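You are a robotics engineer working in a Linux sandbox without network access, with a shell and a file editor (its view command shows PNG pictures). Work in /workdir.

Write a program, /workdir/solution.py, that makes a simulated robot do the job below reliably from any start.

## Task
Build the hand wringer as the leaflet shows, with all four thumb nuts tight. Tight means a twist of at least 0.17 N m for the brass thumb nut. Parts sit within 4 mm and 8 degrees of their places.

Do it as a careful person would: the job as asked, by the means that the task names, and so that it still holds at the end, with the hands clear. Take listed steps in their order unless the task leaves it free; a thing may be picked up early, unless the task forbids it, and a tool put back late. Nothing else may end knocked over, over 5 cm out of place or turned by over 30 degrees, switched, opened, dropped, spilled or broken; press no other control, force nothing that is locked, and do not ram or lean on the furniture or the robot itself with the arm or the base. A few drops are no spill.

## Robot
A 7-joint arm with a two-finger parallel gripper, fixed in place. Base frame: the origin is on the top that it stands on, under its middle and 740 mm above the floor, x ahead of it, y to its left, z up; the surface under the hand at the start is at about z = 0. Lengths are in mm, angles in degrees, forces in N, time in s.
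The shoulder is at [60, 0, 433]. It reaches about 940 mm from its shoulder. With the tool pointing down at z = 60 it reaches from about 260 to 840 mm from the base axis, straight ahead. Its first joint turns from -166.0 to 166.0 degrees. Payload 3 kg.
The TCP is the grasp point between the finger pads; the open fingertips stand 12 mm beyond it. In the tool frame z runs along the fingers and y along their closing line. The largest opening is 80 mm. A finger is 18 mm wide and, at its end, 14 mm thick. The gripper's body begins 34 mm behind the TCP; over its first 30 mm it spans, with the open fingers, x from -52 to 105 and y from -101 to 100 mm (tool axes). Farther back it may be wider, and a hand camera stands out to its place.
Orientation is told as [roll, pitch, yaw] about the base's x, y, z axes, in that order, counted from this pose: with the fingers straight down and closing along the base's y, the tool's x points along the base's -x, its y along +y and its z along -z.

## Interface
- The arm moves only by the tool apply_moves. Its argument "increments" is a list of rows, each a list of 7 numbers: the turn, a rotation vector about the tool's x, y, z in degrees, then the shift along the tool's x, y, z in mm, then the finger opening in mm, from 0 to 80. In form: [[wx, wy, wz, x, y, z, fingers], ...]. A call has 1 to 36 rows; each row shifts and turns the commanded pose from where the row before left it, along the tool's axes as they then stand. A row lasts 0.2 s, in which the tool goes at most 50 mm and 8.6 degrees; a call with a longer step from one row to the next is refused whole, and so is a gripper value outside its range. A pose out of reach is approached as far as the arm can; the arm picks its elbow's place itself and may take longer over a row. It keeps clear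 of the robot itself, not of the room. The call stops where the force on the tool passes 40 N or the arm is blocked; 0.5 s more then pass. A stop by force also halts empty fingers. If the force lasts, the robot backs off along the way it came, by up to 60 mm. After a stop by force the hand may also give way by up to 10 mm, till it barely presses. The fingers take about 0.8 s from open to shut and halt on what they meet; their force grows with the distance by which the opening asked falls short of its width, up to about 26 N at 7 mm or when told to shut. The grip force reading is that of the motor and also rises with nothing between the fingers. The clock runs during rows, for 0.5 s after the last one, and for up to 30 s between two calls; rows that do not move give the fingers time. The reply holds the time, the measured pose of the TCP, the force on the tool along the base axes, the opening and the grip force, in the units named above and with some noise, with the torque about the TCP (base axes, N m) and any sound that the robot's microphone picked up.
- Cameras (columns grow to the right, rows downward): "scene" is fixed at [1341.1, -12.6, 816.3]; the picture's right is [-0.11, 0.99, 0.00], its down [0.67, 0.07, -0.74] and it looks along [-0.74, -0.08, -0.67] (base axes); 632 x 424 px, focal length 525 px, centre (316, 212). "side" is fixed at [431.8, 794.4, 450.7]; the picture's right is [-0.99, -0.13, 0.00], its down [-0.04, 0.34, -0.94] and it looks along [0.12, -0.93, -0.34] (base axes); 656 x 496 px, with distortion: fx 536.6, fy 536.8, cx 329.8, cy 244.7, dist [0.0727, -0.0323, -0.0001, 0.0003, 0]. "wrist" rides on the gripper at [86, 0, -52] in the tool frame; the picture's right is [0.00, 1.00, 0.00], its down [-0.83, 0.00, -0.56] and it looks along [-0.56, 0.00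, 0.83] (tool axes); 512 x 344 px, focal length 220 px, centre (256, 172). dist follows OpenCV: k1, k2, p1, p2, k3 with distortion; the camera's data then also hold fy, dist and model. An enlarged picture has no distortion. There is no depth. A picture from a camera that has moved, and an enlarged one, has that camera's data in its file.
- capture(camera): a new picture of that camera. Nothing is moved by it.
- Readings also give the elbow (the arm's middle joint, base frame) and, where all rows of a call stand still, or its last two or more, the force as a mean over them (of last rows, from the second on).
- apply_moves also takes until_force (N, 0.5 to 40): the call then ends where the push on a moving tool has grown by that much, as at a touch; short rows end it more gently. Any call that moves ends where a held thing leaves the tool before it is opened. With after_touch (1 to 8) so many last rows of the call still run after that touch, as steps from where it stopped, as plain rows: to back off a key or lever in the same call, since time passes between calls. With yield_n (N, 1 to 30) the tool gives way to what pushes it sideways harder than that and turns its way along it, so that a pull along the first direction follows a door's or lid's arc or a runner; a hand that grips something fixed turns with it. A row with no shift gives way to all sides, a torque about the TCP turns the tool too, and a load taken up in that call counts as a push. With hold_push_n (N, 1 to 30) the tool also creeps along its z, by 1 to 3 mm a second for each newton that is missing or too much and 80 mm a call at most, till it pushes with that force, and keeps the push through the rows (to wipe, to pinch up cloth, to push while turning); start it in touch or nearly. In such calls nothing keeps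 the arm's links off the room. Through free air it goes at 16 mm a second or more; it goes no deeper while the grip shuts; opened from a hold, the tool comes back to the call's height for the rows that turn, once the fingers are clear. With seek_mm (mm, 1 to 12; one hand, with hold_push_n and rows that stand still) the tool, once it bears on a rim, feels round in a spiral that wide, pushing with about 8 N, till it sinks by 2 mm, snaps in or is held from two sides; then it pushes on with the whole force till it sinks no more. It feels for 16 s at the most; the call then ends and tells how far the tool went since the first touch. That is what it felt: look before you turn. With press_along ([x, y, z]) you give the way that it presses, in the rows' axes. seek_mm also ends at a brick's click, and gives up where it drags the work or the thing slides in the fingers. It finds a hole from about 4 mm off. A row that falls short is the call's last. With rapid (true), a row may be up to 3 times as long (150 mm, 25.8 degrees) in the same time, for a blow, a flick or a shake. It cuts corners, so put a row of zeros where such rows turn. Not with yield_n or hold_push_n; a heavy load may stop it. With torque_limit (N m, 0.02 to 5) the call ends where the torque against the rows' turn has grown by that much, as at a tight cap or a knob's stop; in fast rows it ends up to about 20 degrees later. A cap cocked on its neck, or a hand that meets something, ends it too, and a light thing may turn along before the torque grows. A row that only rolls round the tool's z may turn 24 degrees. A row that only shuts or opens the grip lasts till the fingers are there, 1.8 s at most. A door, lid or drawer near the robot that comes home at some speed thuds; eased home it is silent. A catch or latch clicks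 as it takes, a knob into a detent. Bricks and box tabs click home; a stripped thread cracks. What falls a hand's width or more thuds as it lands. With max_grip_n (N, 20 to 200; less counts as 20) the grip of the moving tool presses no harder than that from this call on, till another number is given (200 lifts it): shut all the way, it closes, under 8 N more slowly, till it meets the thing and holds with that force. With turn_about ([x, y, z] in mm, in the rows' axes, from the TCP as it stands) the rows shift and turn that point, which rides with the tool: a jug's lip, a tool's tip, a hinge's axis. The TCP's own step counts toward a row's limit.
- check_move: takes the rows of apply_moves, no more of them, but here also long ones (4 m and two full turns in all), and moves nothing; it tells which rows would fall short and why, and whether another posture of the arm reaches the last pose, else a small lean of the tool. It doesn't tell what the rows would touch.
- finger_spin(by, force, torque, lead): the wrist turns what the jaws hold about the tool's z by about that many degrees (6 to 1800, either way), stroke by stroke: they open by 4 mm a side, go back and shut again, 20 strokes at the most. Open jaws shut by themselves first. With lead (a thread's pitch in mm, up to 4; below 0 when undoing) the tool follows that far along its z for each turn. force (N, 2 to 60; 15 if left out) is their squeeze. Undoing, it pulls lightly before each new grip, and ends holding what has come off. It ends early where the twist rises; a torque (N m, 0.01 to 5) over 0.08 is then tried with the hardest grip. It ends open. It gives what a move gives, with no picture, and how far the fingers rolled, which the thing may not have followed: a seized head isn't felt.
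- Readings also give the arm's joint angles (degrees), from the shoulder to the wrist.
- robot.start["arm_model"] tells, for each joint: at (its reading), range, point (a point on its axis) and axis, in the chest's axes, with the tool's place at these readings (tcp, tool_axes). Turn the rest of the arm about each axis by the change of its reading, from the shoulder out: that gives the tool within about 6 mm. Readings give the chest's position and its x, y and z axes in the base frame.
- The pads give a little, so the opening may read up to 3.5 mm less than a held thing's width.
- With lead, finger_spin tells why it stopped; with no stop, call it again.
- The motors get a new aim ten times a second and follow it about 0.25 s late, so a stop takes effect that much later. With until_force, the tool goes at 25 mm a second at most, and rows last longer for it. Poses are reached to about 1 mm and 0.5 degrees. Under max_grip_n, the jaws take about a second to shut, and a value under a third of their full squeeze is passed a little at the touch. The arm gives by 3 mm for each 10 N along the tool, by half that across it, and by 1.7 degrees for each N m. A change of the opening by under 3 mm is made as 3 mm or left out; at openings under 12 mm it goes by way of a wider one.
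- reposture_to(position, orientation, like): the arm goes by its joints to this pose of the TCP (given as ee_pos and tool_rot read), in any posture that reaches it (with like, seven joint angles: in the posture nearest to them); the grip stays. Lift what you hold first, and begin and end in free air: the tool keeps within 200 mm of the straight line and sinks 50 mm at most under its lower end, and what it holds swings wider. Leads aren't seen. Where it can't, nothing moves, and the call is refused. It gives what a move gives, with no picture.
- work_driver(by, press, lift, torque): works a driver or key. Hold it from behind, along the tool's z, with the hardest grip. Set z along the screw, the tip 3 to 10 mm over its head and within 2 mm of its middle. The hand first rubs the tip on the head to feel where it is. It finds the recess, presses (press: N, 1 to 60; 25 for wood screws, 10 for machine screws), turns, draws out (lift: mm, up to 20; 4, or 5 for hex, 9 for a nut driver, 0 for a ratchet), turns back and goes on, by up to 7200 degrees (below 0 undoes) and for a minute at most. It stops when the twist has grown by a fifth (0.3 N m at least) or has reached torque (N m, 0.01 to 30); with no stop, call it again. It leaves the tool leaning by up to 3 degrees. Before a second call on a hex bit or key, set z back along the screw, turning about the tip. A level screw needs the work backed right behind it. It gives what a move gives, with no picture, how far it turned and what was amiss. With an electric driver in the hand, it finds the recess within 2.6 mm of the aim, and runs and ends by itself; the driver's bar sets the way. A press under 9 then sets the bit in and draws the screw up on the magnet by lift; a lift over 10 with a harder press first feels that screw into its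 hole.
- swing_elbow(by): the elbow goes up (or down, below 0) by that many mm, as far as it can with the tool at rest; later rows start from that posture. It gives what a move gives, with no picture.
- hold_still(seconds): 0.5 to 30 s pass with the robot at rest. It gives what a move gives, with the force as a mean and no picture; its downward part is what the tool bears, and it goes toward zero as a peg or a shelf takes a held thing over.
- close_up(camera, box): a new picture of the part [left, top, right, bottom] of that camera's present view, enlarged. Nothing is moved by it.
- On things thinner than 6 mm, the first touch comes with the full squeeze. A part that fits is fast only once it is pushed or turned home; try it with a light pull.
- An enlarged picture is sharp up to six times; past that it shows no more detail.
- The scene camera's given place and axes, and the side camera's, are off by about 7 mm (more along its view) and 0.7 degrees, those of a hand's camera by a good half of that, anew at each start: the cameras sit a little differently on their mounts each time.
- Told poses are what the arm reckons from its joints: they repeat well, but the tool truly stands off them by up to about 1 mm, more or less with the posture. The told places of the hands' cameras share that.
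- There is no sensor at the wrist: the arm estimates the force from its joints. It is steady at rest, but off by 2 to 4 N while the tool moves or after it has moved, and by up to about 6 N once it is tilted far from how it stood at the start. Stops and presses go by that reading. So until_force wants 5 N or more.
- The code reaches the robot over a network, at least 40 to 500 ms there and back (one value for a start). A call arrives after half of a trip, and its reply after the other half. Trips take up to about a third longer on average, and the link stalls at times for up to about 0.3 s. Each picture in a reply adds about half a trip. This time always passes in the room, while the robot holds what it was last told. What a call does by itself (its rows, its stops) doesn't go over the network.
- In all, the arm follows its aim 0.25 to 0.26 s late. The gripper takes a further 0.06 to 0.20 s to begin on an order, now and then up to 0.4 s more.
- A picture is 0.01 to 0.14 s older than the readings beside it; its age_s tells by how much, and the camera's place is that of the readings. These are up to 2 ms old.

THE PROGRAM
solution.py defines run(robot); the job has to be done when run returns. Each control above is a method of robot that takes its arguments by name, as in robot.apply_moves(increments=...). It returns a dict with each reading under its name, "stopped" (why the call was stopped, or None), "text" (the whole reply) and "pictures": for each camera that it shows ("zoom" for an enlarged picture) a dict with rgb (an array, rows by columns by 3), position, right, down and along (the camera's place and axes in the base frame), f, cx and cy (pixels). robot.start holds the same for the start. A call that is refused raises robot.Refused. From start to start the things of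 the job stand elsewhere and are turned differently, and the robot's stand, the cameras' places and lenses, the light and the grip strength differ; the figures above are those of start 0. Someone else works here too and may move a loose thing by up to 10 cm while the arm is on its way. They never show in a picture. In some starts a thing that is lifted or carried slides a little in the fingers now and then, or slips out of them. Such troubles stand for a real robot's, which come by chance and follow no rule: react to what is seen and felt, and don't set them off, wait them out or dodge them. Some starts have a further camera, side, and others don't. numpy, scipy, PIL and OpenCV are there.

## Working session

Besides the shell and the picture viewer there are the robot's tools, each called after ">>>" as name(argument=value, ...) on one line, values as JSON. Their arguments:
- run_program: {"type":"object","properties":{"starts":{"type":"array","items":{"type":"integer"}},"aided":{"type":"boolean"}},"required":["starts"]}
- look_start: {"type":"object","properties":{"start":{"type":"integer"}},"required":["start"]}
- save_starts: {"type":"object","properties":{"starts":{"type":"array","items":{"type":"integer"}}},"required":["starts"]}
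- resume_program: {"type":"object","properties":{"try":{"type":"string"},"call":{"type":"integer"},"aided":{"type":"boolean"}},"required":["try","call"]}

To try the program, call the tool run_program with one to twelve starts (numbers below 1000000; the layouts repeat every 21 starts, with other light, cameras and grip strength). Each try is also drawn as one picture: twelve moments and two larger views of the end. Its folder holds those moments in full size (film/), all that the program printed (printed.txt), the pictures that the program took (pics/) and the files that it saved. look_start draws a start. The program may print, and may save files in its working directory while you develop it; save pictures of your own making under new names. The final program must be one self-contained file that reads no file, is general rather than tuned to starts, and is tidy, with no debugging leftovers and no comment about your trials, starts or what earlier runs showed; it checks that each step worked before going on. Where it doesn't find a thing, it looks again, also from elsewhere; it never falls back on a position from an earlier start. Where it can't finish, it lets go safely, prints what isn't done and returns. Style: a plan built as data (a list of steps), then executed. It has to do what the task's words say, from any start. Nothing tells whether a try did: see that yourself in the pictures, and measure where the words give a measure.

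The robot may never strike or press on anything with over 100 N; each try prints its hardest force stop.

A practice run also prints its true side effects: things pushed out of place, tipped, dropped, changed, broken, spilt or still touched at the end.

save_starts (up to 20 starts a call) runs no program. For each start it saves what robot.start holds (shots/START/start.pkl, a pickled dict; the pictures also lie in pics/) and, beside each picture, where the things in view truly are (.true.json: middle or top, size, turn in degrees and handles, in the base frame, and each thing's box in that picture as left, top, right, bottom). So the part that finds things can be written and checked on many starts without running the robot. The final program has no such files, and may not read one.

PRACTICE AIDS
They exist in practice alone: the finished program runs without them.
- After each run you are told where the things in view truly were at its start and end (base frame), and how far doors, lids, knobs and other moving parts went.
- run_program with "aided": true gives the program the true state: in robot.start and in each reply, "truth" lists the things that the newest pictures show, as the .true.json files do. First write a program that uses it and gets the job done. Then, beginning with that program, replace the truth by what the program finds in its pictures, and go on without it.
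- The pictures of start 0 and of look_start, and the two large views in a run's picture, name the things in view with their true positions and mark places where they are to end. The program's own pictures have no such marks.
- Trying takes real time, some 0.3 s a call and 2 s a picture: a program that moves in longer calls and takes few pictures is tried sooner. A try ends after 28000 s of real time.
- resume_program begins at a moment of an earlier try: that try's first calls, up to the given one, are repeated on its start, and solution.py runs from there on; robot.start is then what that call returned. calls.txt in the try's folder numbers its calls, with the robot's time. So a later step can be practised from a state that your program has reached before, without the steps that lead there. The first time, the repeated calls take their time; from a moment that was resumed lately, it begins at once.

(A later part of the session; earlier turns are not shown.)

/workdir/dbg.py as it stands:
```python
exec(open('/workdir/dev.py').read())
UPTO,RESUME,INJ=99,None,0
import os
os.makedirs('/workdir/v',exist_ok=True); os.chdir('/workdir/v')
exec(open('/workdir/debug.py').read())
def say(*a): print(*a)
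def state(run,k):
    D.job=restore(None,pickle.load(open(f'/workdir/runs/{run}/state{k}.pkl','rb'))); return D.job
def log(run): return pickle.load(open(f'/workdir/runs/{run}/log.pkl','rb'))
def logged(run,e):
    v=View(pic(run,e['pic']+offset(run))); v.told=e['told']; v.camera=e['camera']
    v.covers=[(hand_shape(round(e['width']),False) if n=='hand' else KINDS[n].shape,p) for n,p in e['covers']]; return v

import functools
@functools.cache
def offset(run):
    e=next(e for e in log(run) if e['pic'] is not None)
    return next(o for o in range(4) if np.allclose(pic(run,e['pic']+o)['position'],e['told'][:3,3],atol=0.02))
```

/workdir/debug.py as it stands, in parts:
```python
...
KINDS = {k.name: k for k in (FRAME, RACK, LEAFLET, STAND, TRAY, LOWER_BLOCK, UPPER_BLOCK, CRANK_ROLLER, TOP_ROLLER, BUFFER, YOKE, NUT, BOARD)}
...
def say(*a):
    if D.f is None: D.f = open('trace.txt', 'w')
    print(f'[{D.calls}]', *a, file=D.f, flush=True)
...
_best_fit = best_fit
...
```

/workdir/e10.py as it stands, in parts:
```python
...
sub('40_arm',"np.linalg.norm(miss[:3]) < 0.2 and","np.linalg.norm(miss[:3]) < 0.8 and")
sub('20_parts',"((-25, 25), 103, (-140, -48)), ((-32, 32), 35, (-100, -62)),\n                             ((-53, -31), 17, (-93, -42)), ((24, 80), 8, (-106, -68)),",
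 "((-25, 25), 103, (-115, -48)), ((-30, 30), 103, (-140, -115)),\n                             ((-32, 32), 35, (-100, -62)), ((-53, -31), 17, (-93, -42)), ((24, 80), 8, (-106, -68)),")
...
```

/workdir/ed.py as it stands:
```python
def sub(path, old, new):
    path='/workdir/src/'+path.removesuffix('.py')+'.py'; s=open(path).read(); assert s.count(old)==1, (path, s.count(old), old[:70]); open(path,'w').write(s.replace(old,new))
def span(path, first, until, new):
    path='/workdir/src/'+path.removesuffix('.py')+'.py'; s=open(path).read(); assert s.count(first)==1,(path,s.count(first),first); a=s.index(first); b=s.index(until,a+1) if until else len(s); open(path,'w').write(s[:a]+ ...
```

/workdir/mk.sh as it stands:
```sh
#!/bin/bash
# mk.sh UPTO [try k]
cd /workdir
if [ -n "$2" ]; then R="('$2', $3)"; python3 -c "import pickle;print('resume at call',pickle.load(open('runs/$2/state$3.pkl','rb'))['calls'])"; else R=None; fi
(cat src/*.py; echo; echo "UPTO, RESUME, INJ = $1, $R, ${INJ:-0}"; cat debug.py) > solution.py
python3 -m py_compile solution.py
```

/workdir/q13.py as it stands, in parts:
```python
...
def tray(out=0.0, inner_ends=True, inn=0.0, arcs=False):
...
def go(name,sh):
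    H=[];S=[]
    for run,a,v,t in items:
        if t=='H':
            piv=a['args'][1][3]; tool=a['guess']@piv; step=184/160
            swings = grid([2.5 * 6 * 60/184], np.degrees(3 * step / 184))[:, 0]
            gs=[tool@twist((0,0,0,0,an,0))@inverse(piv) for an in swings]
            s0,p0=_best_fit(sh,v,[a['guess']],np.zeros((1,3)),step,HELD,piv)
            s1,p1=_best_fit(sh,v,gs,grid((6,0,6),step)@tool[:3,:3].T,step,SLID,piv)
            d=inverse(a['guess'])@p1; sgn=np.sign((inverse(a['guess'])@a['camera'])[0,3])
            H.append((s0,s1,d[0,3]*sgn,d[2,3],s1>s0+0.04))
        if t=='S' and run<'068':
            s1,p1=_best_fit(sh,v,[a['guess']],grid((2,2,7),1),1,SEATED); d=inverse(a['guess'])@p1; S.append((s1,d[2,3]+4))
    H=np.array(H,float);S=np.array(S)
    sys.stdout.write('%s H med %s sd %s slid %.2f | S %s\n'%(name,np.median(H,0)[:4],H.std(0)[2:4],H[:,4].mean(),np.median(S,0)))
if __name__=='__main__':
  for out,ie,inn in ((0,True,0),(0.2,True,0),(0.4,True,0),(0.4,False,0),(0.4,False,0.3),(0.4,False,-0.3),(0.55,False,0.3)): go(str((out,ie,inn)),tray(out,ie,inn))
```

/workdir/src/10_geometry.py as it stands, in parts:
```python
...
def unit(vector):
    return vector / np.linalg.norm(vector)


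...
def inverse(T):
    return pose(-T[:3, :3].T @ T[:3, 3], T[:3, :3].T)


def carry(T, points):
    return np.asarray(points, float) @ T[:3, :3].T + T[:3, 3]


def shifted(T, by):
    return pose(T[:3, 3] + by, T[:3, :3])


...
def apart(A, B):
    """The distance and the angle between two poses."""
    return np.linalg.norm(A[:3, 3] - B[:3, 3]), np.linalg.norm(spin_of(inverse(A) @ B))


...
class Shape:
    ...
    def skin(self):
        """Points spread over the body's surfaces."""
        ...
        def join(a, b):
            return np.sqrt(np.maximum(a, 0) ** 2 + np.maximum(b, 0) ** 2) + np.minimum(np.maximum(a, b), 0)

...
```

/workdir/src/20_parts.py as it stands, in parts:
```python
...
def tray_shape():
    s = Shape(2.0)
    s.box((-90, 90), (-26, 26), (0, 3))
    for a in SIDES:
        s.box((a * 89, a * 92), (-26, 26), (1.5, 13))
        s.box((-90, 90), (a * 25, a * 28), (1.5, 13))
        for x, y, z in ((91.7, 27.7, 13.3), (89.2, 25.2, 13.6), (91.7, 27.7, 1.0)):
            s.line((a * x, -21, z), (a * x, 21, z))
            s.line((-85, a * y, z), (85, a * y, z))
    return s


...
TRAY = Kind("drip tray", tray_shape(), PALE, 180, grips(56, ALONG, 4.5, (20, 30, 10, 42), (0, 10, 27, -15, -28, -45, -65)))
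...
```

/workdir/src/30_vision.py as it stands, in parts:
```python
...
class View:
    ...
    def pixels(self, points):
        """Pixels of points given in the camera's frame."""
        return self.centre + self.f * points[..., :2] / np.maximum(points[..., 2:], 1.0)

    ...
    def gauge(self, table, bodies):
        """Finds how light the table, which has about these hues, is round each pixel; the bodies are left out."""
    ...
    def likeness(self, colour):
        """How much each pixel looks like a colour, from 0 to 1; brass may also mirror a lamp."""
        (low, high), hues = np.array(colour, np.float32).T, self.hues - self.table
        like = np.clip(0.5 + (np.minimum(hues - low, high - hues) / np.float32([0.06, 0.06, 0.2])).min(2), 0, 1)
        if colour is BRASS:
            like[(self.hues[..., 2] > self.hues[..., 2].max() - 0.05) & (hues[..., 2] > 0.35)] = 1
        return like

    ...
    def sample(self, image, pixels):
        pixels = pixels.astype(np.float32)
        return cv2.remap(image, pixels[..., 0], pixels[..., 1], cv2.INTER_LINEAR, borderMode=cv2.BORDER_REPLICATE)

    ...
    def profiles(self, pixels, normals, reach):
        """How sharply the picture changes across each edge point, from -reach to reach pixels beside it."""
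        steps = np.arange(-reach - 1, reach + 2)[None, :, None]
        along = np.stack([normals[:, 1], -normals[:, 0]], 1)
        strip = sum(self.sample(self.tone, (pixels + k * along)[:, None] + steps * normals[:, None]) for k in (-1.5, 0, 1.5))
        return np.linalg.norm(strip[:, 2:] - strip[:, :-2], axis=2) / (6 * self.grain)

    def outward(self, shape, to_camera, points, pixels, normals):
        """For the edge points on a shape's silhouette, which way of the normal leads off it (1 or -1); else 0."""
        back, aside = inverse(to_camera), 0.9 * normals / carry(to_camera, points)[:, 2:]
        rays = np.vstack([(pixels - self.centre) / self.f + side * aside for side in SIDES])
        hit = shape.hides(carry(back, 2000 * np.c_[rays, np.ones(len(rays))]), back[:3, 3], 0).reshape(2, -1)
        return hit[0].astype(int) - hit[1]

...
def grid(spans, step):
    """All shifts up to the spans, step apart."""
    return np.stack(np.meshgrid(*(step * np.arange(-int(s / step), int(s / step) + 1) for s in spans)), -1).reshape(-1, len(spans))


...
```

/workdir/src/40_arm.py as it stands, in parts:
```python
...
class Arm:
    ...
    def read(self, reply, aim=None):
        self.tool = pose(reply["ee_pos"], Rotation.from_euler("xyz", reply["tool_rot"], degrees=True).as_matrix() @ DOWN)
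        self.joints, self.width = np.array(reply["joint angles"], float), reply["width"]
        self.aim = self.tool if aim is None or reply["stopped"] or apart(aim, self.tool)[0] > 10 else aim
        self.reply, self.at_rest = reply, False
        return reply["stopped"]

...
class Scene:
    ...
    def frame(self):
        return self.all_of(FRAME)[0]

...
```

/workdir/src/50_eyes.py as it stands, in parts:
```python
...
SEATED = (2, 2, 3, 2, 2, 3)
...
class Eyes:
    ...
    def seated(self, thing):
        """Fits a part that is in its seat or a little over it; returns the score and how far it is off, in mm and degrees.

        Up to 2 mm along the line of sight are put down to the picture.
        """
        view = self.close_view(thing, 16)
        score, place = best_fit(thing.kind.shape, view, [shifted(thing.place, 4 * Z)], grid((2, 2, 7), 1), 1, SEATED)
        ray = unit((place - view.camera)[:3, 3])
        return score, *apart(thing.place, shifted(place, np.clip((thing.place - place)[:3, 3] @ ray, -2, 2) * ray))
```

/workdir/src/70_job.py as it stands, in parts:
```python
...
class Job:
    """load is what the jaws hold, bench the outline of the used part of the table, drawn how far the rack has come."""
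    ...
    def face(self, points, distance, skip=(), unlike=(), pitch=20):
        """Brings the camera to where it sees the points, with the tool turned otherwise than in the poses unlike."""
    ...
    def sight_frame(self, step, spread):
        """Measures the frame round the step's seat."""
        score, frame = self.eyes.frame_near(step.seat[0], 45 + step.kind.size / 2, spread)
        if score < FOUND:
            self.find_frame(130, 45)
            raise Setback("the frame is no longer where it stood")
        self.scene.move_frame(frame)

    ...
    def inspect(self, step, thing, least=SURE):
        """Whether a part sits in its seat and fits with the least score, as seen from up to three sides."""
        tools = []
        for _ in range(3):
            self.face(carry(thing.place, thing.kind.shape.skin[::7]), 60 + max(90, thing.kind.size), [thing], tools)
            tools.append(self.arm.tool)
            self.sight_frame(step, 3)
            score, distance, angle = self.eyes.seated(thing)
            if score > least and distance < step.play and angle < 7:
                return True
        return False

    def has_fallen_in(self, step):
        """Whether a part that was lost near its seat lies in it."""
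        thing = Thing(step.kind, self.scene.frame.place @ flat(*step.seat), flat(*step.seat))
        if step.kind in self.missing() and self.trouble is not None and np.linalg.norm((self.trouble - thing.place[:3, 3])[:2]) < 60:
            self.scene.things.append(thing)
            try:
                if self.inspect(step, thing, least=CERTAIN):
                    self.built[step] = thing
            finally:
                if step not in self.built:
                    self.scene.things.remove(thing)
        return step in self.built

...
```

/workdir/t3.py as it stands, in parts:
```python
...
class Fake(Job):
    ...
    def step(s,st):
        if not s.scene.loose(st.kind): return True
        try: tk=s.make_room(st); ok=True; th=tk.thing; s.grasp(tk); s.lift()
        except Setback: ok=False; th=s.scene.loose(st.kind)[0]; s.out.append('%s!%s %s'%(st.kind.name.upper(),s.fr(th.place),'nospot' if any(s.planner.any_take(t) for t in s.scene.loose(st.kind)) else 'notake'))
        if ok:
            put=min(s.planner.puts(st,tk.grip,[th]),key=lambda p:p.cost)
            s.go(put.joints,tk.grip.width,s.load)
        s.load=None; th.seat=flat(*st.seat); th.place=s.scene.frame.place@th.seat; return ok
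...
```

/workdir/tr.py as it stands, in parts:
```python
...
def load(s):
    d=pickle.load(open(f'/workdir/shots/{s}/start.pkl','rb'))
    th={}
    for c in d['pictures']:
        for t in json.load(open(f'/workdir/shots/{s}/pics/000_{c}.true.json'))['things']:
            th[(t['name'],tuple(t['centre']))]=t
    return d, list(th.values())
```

```bash
cd /workdir; export OMP_NUM_THREADS=1 OPENBLAS_NUM_THREADS=1; cat > q14.py <<'E'
src=open('/workdir/q13.py').read().split("if __name__")[0].replace("    H=np.array(H,float)","    sys.stdout.write('   along '+' '.join('%.1f'%h[2] for h in H if h[4])+'\\n')\n    H=np.array(H,float)")
exec(src)
go('a',tray(0.4,True,0.3)); go('b',tray(0.4,False,0.3))
def ridges(self, pixels, normals, outward, reach):
    g = self.profiles(pixels, normals, reach + 3)
    left, middle, right = g[:, 2:-4], g[:, 3:-3], g[:, 4:-2]
    peak = (middle >= left) & (middle > right)
    offsets = np.arange(-reach, reach + 1) + peak * 0.5 * (right - left) / np.maximum(2 * middle - left - right, 1e-6)
    height = np.maximum(middle - 0.7 * np.minimum(g[:, :-6], g[:, 6:]), 0) ** 2
    fill = self.sample(self.fill, pixels[:, None] + np.arange(-reach - 3, reach + 4)[None, :, None] * normals[:, None])
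    wrong = np.maximum(outward[:, None] * (fill[:, 6:] - fill[:, :-6]), 0)
    return offsets, peak * height / (height + 4.0) * (1 - 0.95 * wrong)
for name,sh in (('cur',TRAY.shape),('a',tray(0.4,True,0.3)),('b',tray(0.4,False,0.3))):
  for sp in (2,6):
    o=[]
    for run,a,v,t in items:
        if t=='S' and (run>'068' or run.endswith('127')):
            s1,p1=_best_fit(sh,v,[a['guess']],grid((sp,sp,7),1),1,SEATED); g=shifted(a['guess'],-4*Z)
            ray = unit((p1 - v.camera)[:3, 3]); d=apart(g, shifted(p1, np.clip((g - p1)[:3, 3] @ ray, -2, 2) * ray))
            o.append('%s:%.2f/%.1f/%.1f'%(run[9:],s1,*d))
    sys.stdout.write('%s %d %s\n'%(name,sp,' '.join(o)))
E
python3 q14.py
```

```text
   along -1.0 0.4 -0.6 -0.1 1.8 0.6
a H med [ 0.71  0.74 -0.28  0.57] sd [1.16 0.76] slid 0.21 | S [ 0.89 -0.68]
   along -0.8 0.5 -0.5 5.5 0.8 -0.5
b H med [ 0.69  0.71 -0.19  0.63] sd [1.48 0.85] slid 0.21 | S [ 0.89 -0.4 ]
cur 2 127:0.91/2.7/1.8 1:0.82/2.5/1.3 1:0.76/3.8/5.1 1:0.80/3.2/1.3 1:0.80/3.2/1.1 1:0.78/5.3/3.5 1:0.84/2.6/1.5 1:0.86/0.8/0.5 127:0.91/1.2/0.6 15:0.82/5.6/2.1 15:0.82/2.1/1.2 15:0.75/1.4/2.8 20:0.84/3.8/0.7 20:0.61/4.0/4.1 20:0.71/6.2/2.9 20:0.74/6.1/2.9 20:0.85/3.8/0.7 20:0.63/4.0/4.1 20:0.89/0.1/0.6 6:0.89/3.6/1.0 6:0.77/5.9/3.9 6:0.73/2.9/2.7 6:0.78/3.7/4.2 6:0.85/3.7/1.2 6:0.81/6.0/4.2 6:0.90/0.8/0.6 9:0.84/1.2/0.5
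cur 6 127:0.91/2.7/1.8 1:0.82/2.5/1.3 1:0.76/3.8/5.2 1:0.80/3.2/1.3 1:0.80/3.2/1.1 1:0.76/3.9/5.1 1:0.84/2.6/1.5 1:0.86/0.8/0.5 127:0.91/1.2/0.6 15:0.89/7.1/0.7 15:0.90/7.2/1.0 15:0.86/6.4/2.2 20:0.84/4.0/0.7 20:0.62/3.6/4.0 20:0.71/6.1/2.9 20:0.74/6.1/2.9 20:0.85/3.8/0.8 20:0.65/3.8/4.1 20:0.89/0.1/0.6 6:0.88/3.6/1.4 6:0.71/4.5/3.0 6:0.79/3.7/4.1 6:0.79/3.7/4.2 6:0.85/3.6/1.3 6:0.76/4.4/3.1 6:0.90/0.8/0.6 9:0.84/1.2/0.5
a 2 127:0.92/2.2/0.8 1:0.83/2.6/2.1 1:0.80/3.5/4.1 1:0.81/2.6/1.4 1:0.82/2.6/1.4 1:0.81/3.6/4.1 1:0.84/2.6/2.2 1:0.87/1.0/0.6 127:0.92/0.8/0.6 15:0.77/1.5/0.9 15:0.83/1.5/1.9 15:0.75/1.1/2.1 20:0.85/3.3/0.8 20:0.62/3.3/4.9 20:0.73/4.3/3.2 20:0.76/4.3/3.2 20:0.85/3.3/0.7 20:0.63/3.2/4.7 20:0.89/0.3/0.4 6:0.88/3.4/2.0 6:0.82/5.0/3.4 6:0.78/3.2/5.0 6:0.77/3.3/5.2 6:0.84/3.4/1.8 6:0.86/4.6/4.8 6:0.90/0.9/0.6 9:0.86/0.9/0.3
a 6 127:0.92/2.2/0.8 1:0.83/2.6/2.1 1:0.80/3.5/4.1 1:0.81/2.6/1.4 1:0.82/2.6/1.4 1:0.81/3.6/4.2 1:0.84/2.6/2.2 1:0.87/1.0/0.6 127:0.92/0.8/0.6 15:0.89/6.7/1.7 15:0.90/6.9/1.8 15:0.86/6.0/1.3 20:0.85/3.3/0.9 20:0.63/3.1/4.8 20:0.73/4.3/3.2 20:0.76/4.3/3.2 20:0.85/3.3/0.8 20:0.65/3.1/4.6 20:0.89/0.3/0.4 6:0.88/3.4/2.1 6:0.82/4.6/4.4 6:0.78/3.3/5.1 6:0.78/3.3/5.2 6:0.85/3.5/2.1 6:0.85/4.6/4.9 6:0.90/0.9/0.6 9:0.86/0.9/0.3
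b 2 127:0.91/2.2/0.4 1:0.87/2.6/2.2 1:0.81/3.5/3.9 1:0.83/2.6/1.4 1:0.82/2.6/1.5 1:0.81/3.6/3.8 1:0.87/2.6/2.3 1:0.87/1.0/0.8 127:0.91/0.8/0.9 15:0.85/1.0/0.2 15:0.86/0.9/1.5 15:0.79/0.9/1.4 20:0.86/3.4/1.4 20:0.65/3.5/5.0 20:0.75/4.3/3.0 20:0.79/4.4/3.1 20:0.86/3.3/1.5 20:0.65/3.5/4.9 20:0.89/0.4/0.9 6:0.89/3.4/2.1 6:0.82/4.5/4.0 6:0.77/3.4/5.2 6:0.76/3.4/5.3 6:0.83/3.4/2.0 6:0.86/4.6/4.6 6:0.89/0.9/0.7 9:0.85/0.9/0.8
b 6 127:0.91/2.2/0.4 1:0.87/2.6/2.2 1:0.80/3.5/3.9 1:0.83/2.6/1.4 1:0.82/2.6/1.5 1:0.80/3.6/3.9 1:0.87/2.6/2.3 1:0.87/1.0/0.8 127:0.91/0.8/0.9 15:0.89/6.7/1.9 15:0.91/6.8/2.0 15:0.85/6.0/1.0 20:0.87/3.4/1.7 20:0.65/3.5/5.0 20:0.75/4.3/3.1 20:0.78/4.3/3.2 20:0.86/3.4/1.5 20:0.65/3.5/5.0 20:0.89/0.4/0.9 6:0.89/3.4/2.2 6:0.82/4.5/4.1 6:0.77/3.4/5.2 6:0.76/3.4/5.3 6:0.84/3.4/2.1 6:0.85/4.6/4.7 6:0.89/0.9/0.7 9:0.85/0.9/0.8
```

```bash
cd /workdir; export OMP_NUM_THREADS=1 OPENBLAS_NUM_THREADS=1; python3 - <<'E'
from ed import *
sub('20_parts',"((91.7, 27.7, 13.3), (89.2, 25.2, 13.6), (91.7, 27.7, 1.0))","((92.05, 28.05, 13.3), (89.5, 25.5, 13.6), (92.05, 28.05, 1.0))")
sub('60_plan',"play=2)","play=1.7)")
sub('50_eyes',"grid((2, 2, 7), 1), 1, SEATED)","grid((7, 7, 7), 1), 1, SEATED)")
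span('70_job','        """Whether a part sits in its seat and fits','    def has_fallen_in','''        """Whether a part sits in its seat and fits with the least score, by the clearest of up to three views."""
        tools, sightings = [], []
        for _ in range(3):
            self.face(carry(thing.place, thing.kind.shape.skin[::7]), 60 + max(90, thing.kind.size), [thing], tools)
            tools.append(self.arm.tool)
            self.sight_frame(step, 3)
            sightings.append(self.eyes.seated(thing))
            score, distance, angle = max(sightings)
            if score > least and distance < step.play and angle < 7:
                return True
        return False

''')
E
cat > q15.py <<'E'
exec(open('/workdir/dbg.py').read())
import glob
R=collections.defaultdict(list)
for f in sorted(glob.glob('/workdir/runs/06[27]_*/log.pkl'))[int(sys.argv[1])::2]:
    run=f.split('/')[-2]
    for a in log(run):
        if len(a['args'][1])<3 or a['args'][1][2]!=SEATED: continue
        kind=KINDS[a['name']]; v=logged(run,a); v.gauge(a['table'],[(kind.shape,a['guess']),*v.covers[1:]]); v.fill=v.likeness(kind.colour)
        g=shifted(a['guess'],-4*Z); r=[]
        for sp in (2,7):
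            s1,p1=_best_fit(kind.shape,v,[a['guess']],grid((sp,sp,7),1),1,SEATED)
            ray = unit((p1 - v.camera)[:3, 3]); r+=[s1,*apart(g, shifted(p1, np.clip((g - p1)[:3, 3] @ ray, -2, 2) * ray))]
        R[a['name']].append(r)
        if abs(r[1]-r[4])>0.6 or r[3]<r[0]-0.05: sys.stdout.write('%s %s #%d %s\n'%(run,a['name'],a['n'],np.round(r,2)))
for k,r in R.items(): r=np.array(r); sys.stdout.write('%s n%d min score %.2f max d %.1f angle %.1f\n'%(k,len(r),r[:,3].min(),r[:,4].max(),r[:,5].max()))
E
(python3 q15.py 0 > o1.txt & python3 q15.py 1 > o2.txt; wait); cat o1.txt o2.txt
```

```text
062_start122 thumb nut #199 [0.09 2.6  0.48 0.13 8.72 0.6 ]
062_start122 thumb nut #201 [0.13 2.69 1.84 0.16 7.21 1.09]
062_start122 thumb nut #206 [ 0.09  2.83  0.52  0.12 10.13  0.23]
062_start122 thumb nut #208 [0.14 2.94 0.56 0.16 7.29 1.06]
062_start122 thumb nut #216 [0.09 2.84 0.8  0.12 9.92 0.32]
062_start122 thumb nut #218 [0.14 2.32 1.74 0.18 7.29 1.26]
062_start122 thumb nut #226 [0.09 1.77 1.29 0.12 8.1  1.26]
062_start122 thumb nut #228 [0.14 2.27 2.09 0.17 7.26 1.22]
062_start122 thumb nut #233 [0.09 3.45 0.2  0.13 8.52 2.2 ]
062_start122 thumb nut #235 [0.15 2.91 1.26 0.17 7.49 1.15]
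062_start122 thumb nut #240 [0.09 2.5  0.88 0.13 9.9  0.19]
062_start122 thumb nut #242 [0.14 2.42 1.48 0.14 4.15 2.12]
062_start122 thumb nut #244 [0.17 3.95 0.49 0.15 9.59 1.17]
062_start122 thumb nut #247 [0.08 2.49 0.33 0.13 9.04 0.46]
062_start122 thumb nut #249 [0.14 2.53 1.99 0.17 7.51 1.  ]
062_start122 thumb nut #254 [0.09 2.08 1.52 0.13 8.09 1.25]
062_start122 thumb nut #256 [0.14 2.7  1.56 0.17 6.05 1.57]
062_start122 thumb nut #261 [0.09 2.35 0.92 0.13 8.77 0.71]
062_start122 thumb nut #263 [0.13 2.51 2.01 0.17 7.3  1.04]
067_start132 upper block #186 [ 0.32 11.42  2.53  0.35  7.72  1.67]
067_start132 upper block #268 [0.34 4.53 1.06 0.25 5.88 3.34]
067_start132 upper block #345 [0.3  9.34 0.83 0.3  2.62 2.65]
067_start132 upper block #347 [ 0.32 11.16  2.2   0.25  6.73  2.63]
drip tray n12 min score 0.87 max d 1.2 angle 1.0
lower block n24 min score 0.73 max d 2.1 angle 3.6
crank roller n12 min score 0.72 max d 1.1 angle 1.0
top roller n12 min score 0.72 max d 1.4 angle 1.0
upper block n32 min score 0.25 max d 7.7 angle 4.1
rubber buffer n22 min score 0.74 max d 1.1 angle 4.2
yoke n22 min score 0.66 max d 1.3 angle 2.3
thumb nut n113 min score 0.12 max d 10.1 angle 2.2
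feed board n20 min score 0.77 max d 0.9 angle 2.8
062_start117 feed board #202 [0.43 0.97 0.74 0.51 9.95 1.81]
062_start117 feed board #206 [ 0.26  5.17  1.12  0.51 10.46  1.  ]
062_start117 feed board #208 [ 0.25  6.96  0.84  0.45 10.15  0.43]
062_start117 feed board #210 [ 0.19  5.06  0.42  0.42 10.46  2.99]
062_start117 feed board #212 [0.48 2.01 1.87 0.51 8.91 2.37]
drip tray n12 min score 0.79 max d 2.1 angle 0.9
lower block n24 min score 0.69 max d 2.1 angle 3.0
crank roller n11 min score 0.70 max d 1.2 angle 0.9
top roller n11 min score 0.73 max d 1.1 angle 0.7
upper block n22 min score 0.65 max d 1.0 angle 3.1
rubber buffer n22 min score 0.63 max d 1.1 angle 1.7
yoke n22 min score 0.73 max d 1.2 angle 1.8
thumb nut n86 min score 0.67 max d 0.5 angle 1.6
feed board n26 min score 0.42 max d 10.8 angle 3.3
```

```bash
cd /workdir; export OMP_NUM_THREADS=1 OPENBLAS_NUM_THREADS=1; cat >> debug.py <<'E'
_let_go = Job.let_go
def let_go(self, place):
    say('release', self.load.thing.kind.name, (inverse(self.scene.frame.place)[:3, :3] @ (self.arm.tool @ self.load.in_hand - place)[:3, 3]))
    _let_go(self, place)
Job.let_go = let_go
E
cat t3.py | head -70; (timeout 560 python3 t3.py plain "range(0,21,2)" > o1.txt 2>&1 & timeout 560 python3 t3.py plain "range(1,21,2)" > o2.txt 2>&1; wait); cat o1.txt o2.txt | cut -c1-200
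```

```text
# offline Monte Carlo of the planner: python3 t3.py plain|move|drop "range(..)" [n]
from t2 import *
import copy
class Fake(Job):
    def __init__(s,arm,sc):
        s.arm,s.scene,s.planner=arm,sc,Planner(arm,sc); s.drawn=0; s.out=[]; s.load=None; s.trouble=None; s.built={}
        s.bench=ConvexHull(np.vstack([[(0,0)]]+[carry(t.place,t.kind.shape.corners)[:,:2] for t in sc.things if t.kind is not STAND])).equations
    def fr(s,T): return carry(inverse(s.scene.frame.place),T[:3,3])[:2].round().astype(int)
    def go(s,q,op,load=None):
        if ROUTES and 'NO' in goto(s.arm,s.scene,q,op,load): s.out.append('NOROUTE')
        s.arm.joints=q; s.arm.tool=s.arm.forward(q)[0]
    def grasp(s,tk): s.go(tk.joints,tk.opening); s.load=Load(tk.thing,inverse(tk.grip.tool),tk.grip,tk.thing.place); s.tk=tk
    def lift(s): lifted(s.arm,s.tk)
    def lay_down(s,place):
        t,g=s.load.thing,s.load.grip; s.out.append('<%s f%d p%d l%d %s>%s>'%(t.kind.name,g.face,g.pitch,g.left,s.fr(t.place),s.fr(place)))
        q=s.arm.solve(shifted(place@g.tool,LIFT*Z),s.arm.posture(place@g.tool)); s.go(q,g.width,s.load); t.place=place; s.load=None
        s.arm.tool=place@g.tool@standoff(t.kind); s.arm.joints=s.arm.solve(s.arm.tool,q)
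    def forget(s,things,place): s.last=things[0]
    def examine(s,kind,point):
        t=s.last; R=t.place[:3,:3]
        if kind.flip==180 and R[2,2]<-0.5: R=R@spin(180*X)
        if not kind.period and abs(R[2,2])<0.5: z=unit(R[:,2]*(1,1,0)); R=np.array([np.cross(Z,z),Z,z]).T
        f=np.abs(R[2]).argmax(); up=R[:,f]*np.sign(R[2,f]); a=np.cross(up,Z); n=np.linalg.norm(a)
        if n>1e-9: R=spin(a/n*np.degrees(np.arcsin(n)))@R
        t.place=pose(point*(1,1,0))@lying(kind.shape,spin_of(R))
        if kind is TRAY and any(b.kind.shape.gap(kind.shape,inverse(b.place)@t.place,1)<0 for b in s.scene.loose(BOARD)): t.place=shifted(t.place,10*Z)
    def survey(s): pass
    def haul(s,tk,d):
        s.out.append('[haul %d]'%d); s.go(tk.joints,tk.opening); s.drawn+=d; R=s.scene.riders(); v=d*R[0].place[:3,1]
        for t in R: t.place=shifted(t.place,v)
    def nudge(s,t):
        t0=time.time(); n=s.planner.nudge(t)
        if n is None: s.out.append('{nonudge %.0fs}'%(time.time()-t0)); return False
        s.out.append('{nudge %s %s>%s %.0fs}'%(t.kind.name,s.fr(t.place),s.fr(shifted(t.place,n.shift)),time.time()-t0)); s.go(n.joints,n.opening); t.place=shifted(t.place,n.shift); return True
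    def step(s,st):
        if not s.scene.loose(st.kind): return True
        try: tk=s.make_room(st); ok=True; th=tk.thing; s.grasp(tk); s.lift()
        except Setback: ok=False; th=s.scene.loose(st.kind)[0]; s.out.append('%s!%s %s'%(st.kind.name.upper(),s.fr(th.place),'nospot' if any(s.planner.any_take(t) for t in s.scene.loose(st.kind)) else 'notake'))
        if ok:
            put=min(s.planner.puts(st,tk.grip,[th]),key=lambda p:p.cost)
            s.go(put.joints,tk.grip.width,s.load)
        s.load=None; th.seat=flat(*st.seat); th.place=s.scene.frame.place@th.seat; return ok
    def fork(s):
        f=copy.copy(s); f.arm=copy.copy(s.arm); f.scene=Scene(f.arm,[Thing(t.kind,t.place,t.seat) for t in s.scene.things]); f.planner=Planner(f.arm,f.scene); f.out=[]; return f
W={NUT:[(0,.45),(1,.5),(2,.05)],BUFFER:[(0,.65),(2,.35)],LOWER_BLOCK:[(0,.4),(1,.35),(4,.2),(2,.05)],UPPER_BLOCK:[(0,.6),(1,.15),(2,.1),(4,.15)],YOKE:[(0,.75),(4,.25)]}
def disturb(f,st,mode,rng):
    th=f.scene.loose(st.kind)[0]; p0=th.place; I=inverse(f.scene.frame.place)
    for _ in range(200):
        face=0
        if mode=='move': a=rng.uniform(0,6.283); d=rng.uniform(30,100)*np.array([np.cos(a),np.sin(a),0]); yaw=rng.uniform(-30,30); g=6
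        else:
            small=st.kind.size<50; d=np.r_[rng.normal(0,50 if small else 8,2),0]; yaw=rng.uniform(-180,180) if small else rng.uniform(-10,10); g=0.2
            if st.kind in W: face=rng.choice([a for a,_ in W[st.kind]],p=[b for _,b in W[st.kind]])
        P=flat(*(p0[:3,3]+d)[:2],0,yaw_of(p0)+yaw)@lying(st.kind.shape,FACES[face])
        if st.kind is UPPER_BLOCK and face==1: P=flat(*(p0[:3,3]+d)[:2],0,yaw)@lying(st.kind.shape,(152,0,0))
        if f.scene.gap(st.kind.shape,P,[th],table=False)>g and carry(I,P[:3,3])[1]>-260 and STAND.shape.distance(P[None,:3,3]+70*Z)[0]>5: th.place=P; return face,f.fr(P)
if __name__=='__main__':
  mode=sys.argv[1]; ROUTES=mode=='plain' or len(sys.argv)>4; n=bad=0
  for s in eval(sys.argv[2]):
    t0=time.time(); job=Fake(*world(s)[:2]); rng=np.random.default_rng(s)
    for k,st in enumerate(PLAN):
        if mode!='plain' and st.kind not in ROLLERS and job.scene.loose(st.kind):
            for _ in range(int(sys.argv[3])):
                f=job.fork(); t1=time.time(); d=disturb(f,st,mode,rng); ok=True
                for s2 in PLAN[k:]:
                    if s2.kind is st.kind: ok&=f.step(s2)
                n+=1; bad+=not ok
                if not ok or time.time()-t1>40 or 'NOROUTE' in f.out or 'nudge' in ''.join(f.out): print(s,k,*d,' '.join(f.out),'%.0fs'%(time.time()-t1),flush=True)
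        job.step(st)
    if mode!='plain': print('#',s,n,bad,flush=True)
0 [haul 80] [haul -50] <upper block f0 p30 l0 [  74 -110]>[  60 -120]> 20s
2 <drip tray f0 p42 l0 [ 384 -158]>[ -70 -198]> 21s
4 <drip tray f0 p42 l0 [ 440 -105]>[ -72 -218]> <lower block f0 p15 l0 [ 362 -130]>[ 315 -165]> 14s
6 <yoke f0 p30 l0 [222   5]>[210 105]> <drip tray f0 p42 l0 [338  32]>[ -89 -197]> [haul 70] [haul -40] <upper block f0 p30 l0 [ 239 -183]>[ 180 -180]> <rubber buffer f0 p52 l0 [ 334 -113]>[ 180 -180]
8 <upper block f0 p0 l0 [186   0]>[225 -45]> [haul 30] 28s
10 <drip tray f0 p30 l0 [ 399 -212]>[ -37 -215]> 9s
12 [haul 30] 28s
14 [haul 30] 18s
16 [haul 60] [haul -50] 34s
18 <drip tray f0 p42 l0 [467 -48]>[ -33 -203]> [haul 25] [haul -30] <upper block f0 p15 l0 [273  20]>[270 -75]> 27s
20 <lower block f0 p30 l0 [ 216 -253]>[ 150 -240]> <upper block f0 p40 l0 [ 210 -176]>[ 165 -180]> <rubber buffer f0 p40 l0 [ 306 -166]>[ 165 -165]> 16s
cases 0 failed 0
1 <feed board f0 p0 l0 [ -73 -133]>[ -30 -135]> [haul 30] 21s
3 <thumb nut f0 p0 l0 [174   3]>[120 120]> <drip tray f0 p30 l0 [381 -91]>[ -71 -226]> <upper block f0 p15 l0 [173 -85]>[ 180 -105]> 14s
5 <feed board f0 p0 l0 [ -56 -165]>[   0 -150]> [haul 60] [haul -30] 40s
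7 [haul 90] [haul -70] 28s
9 <upper block f0 p0 l0 [177 -48]>[180 -75]> [haul 95] [haul -65] 24s
11 [haul 15] 28s
13 [haul 45] [haul -15] 46s
15 <drip tray f0 p42 l0 [414  66]>[ -35 -184]> <feed board f0 p0 l0 [ -28 -122]>[ 180 -195]> <lower block f0 p30 l0 [  95 -120]>[ 120 -120]> [haul 45] [haul -15] 44s
17 <drip tray f0 p30 l0 [473 -58]>[   2 -222]> [haul 20] <upper block f0 p15 l0 [176 -63]>[180 -90]> 13s
19 <drip tray f0 p30 l0 [461   9]>[  43 -206]> [haul 30] 21s
cases 0 failed 0
```

```bash
cd /workdir; cp -r src src_bak13; ./mk.sh 17
```

```text
(no output)
```

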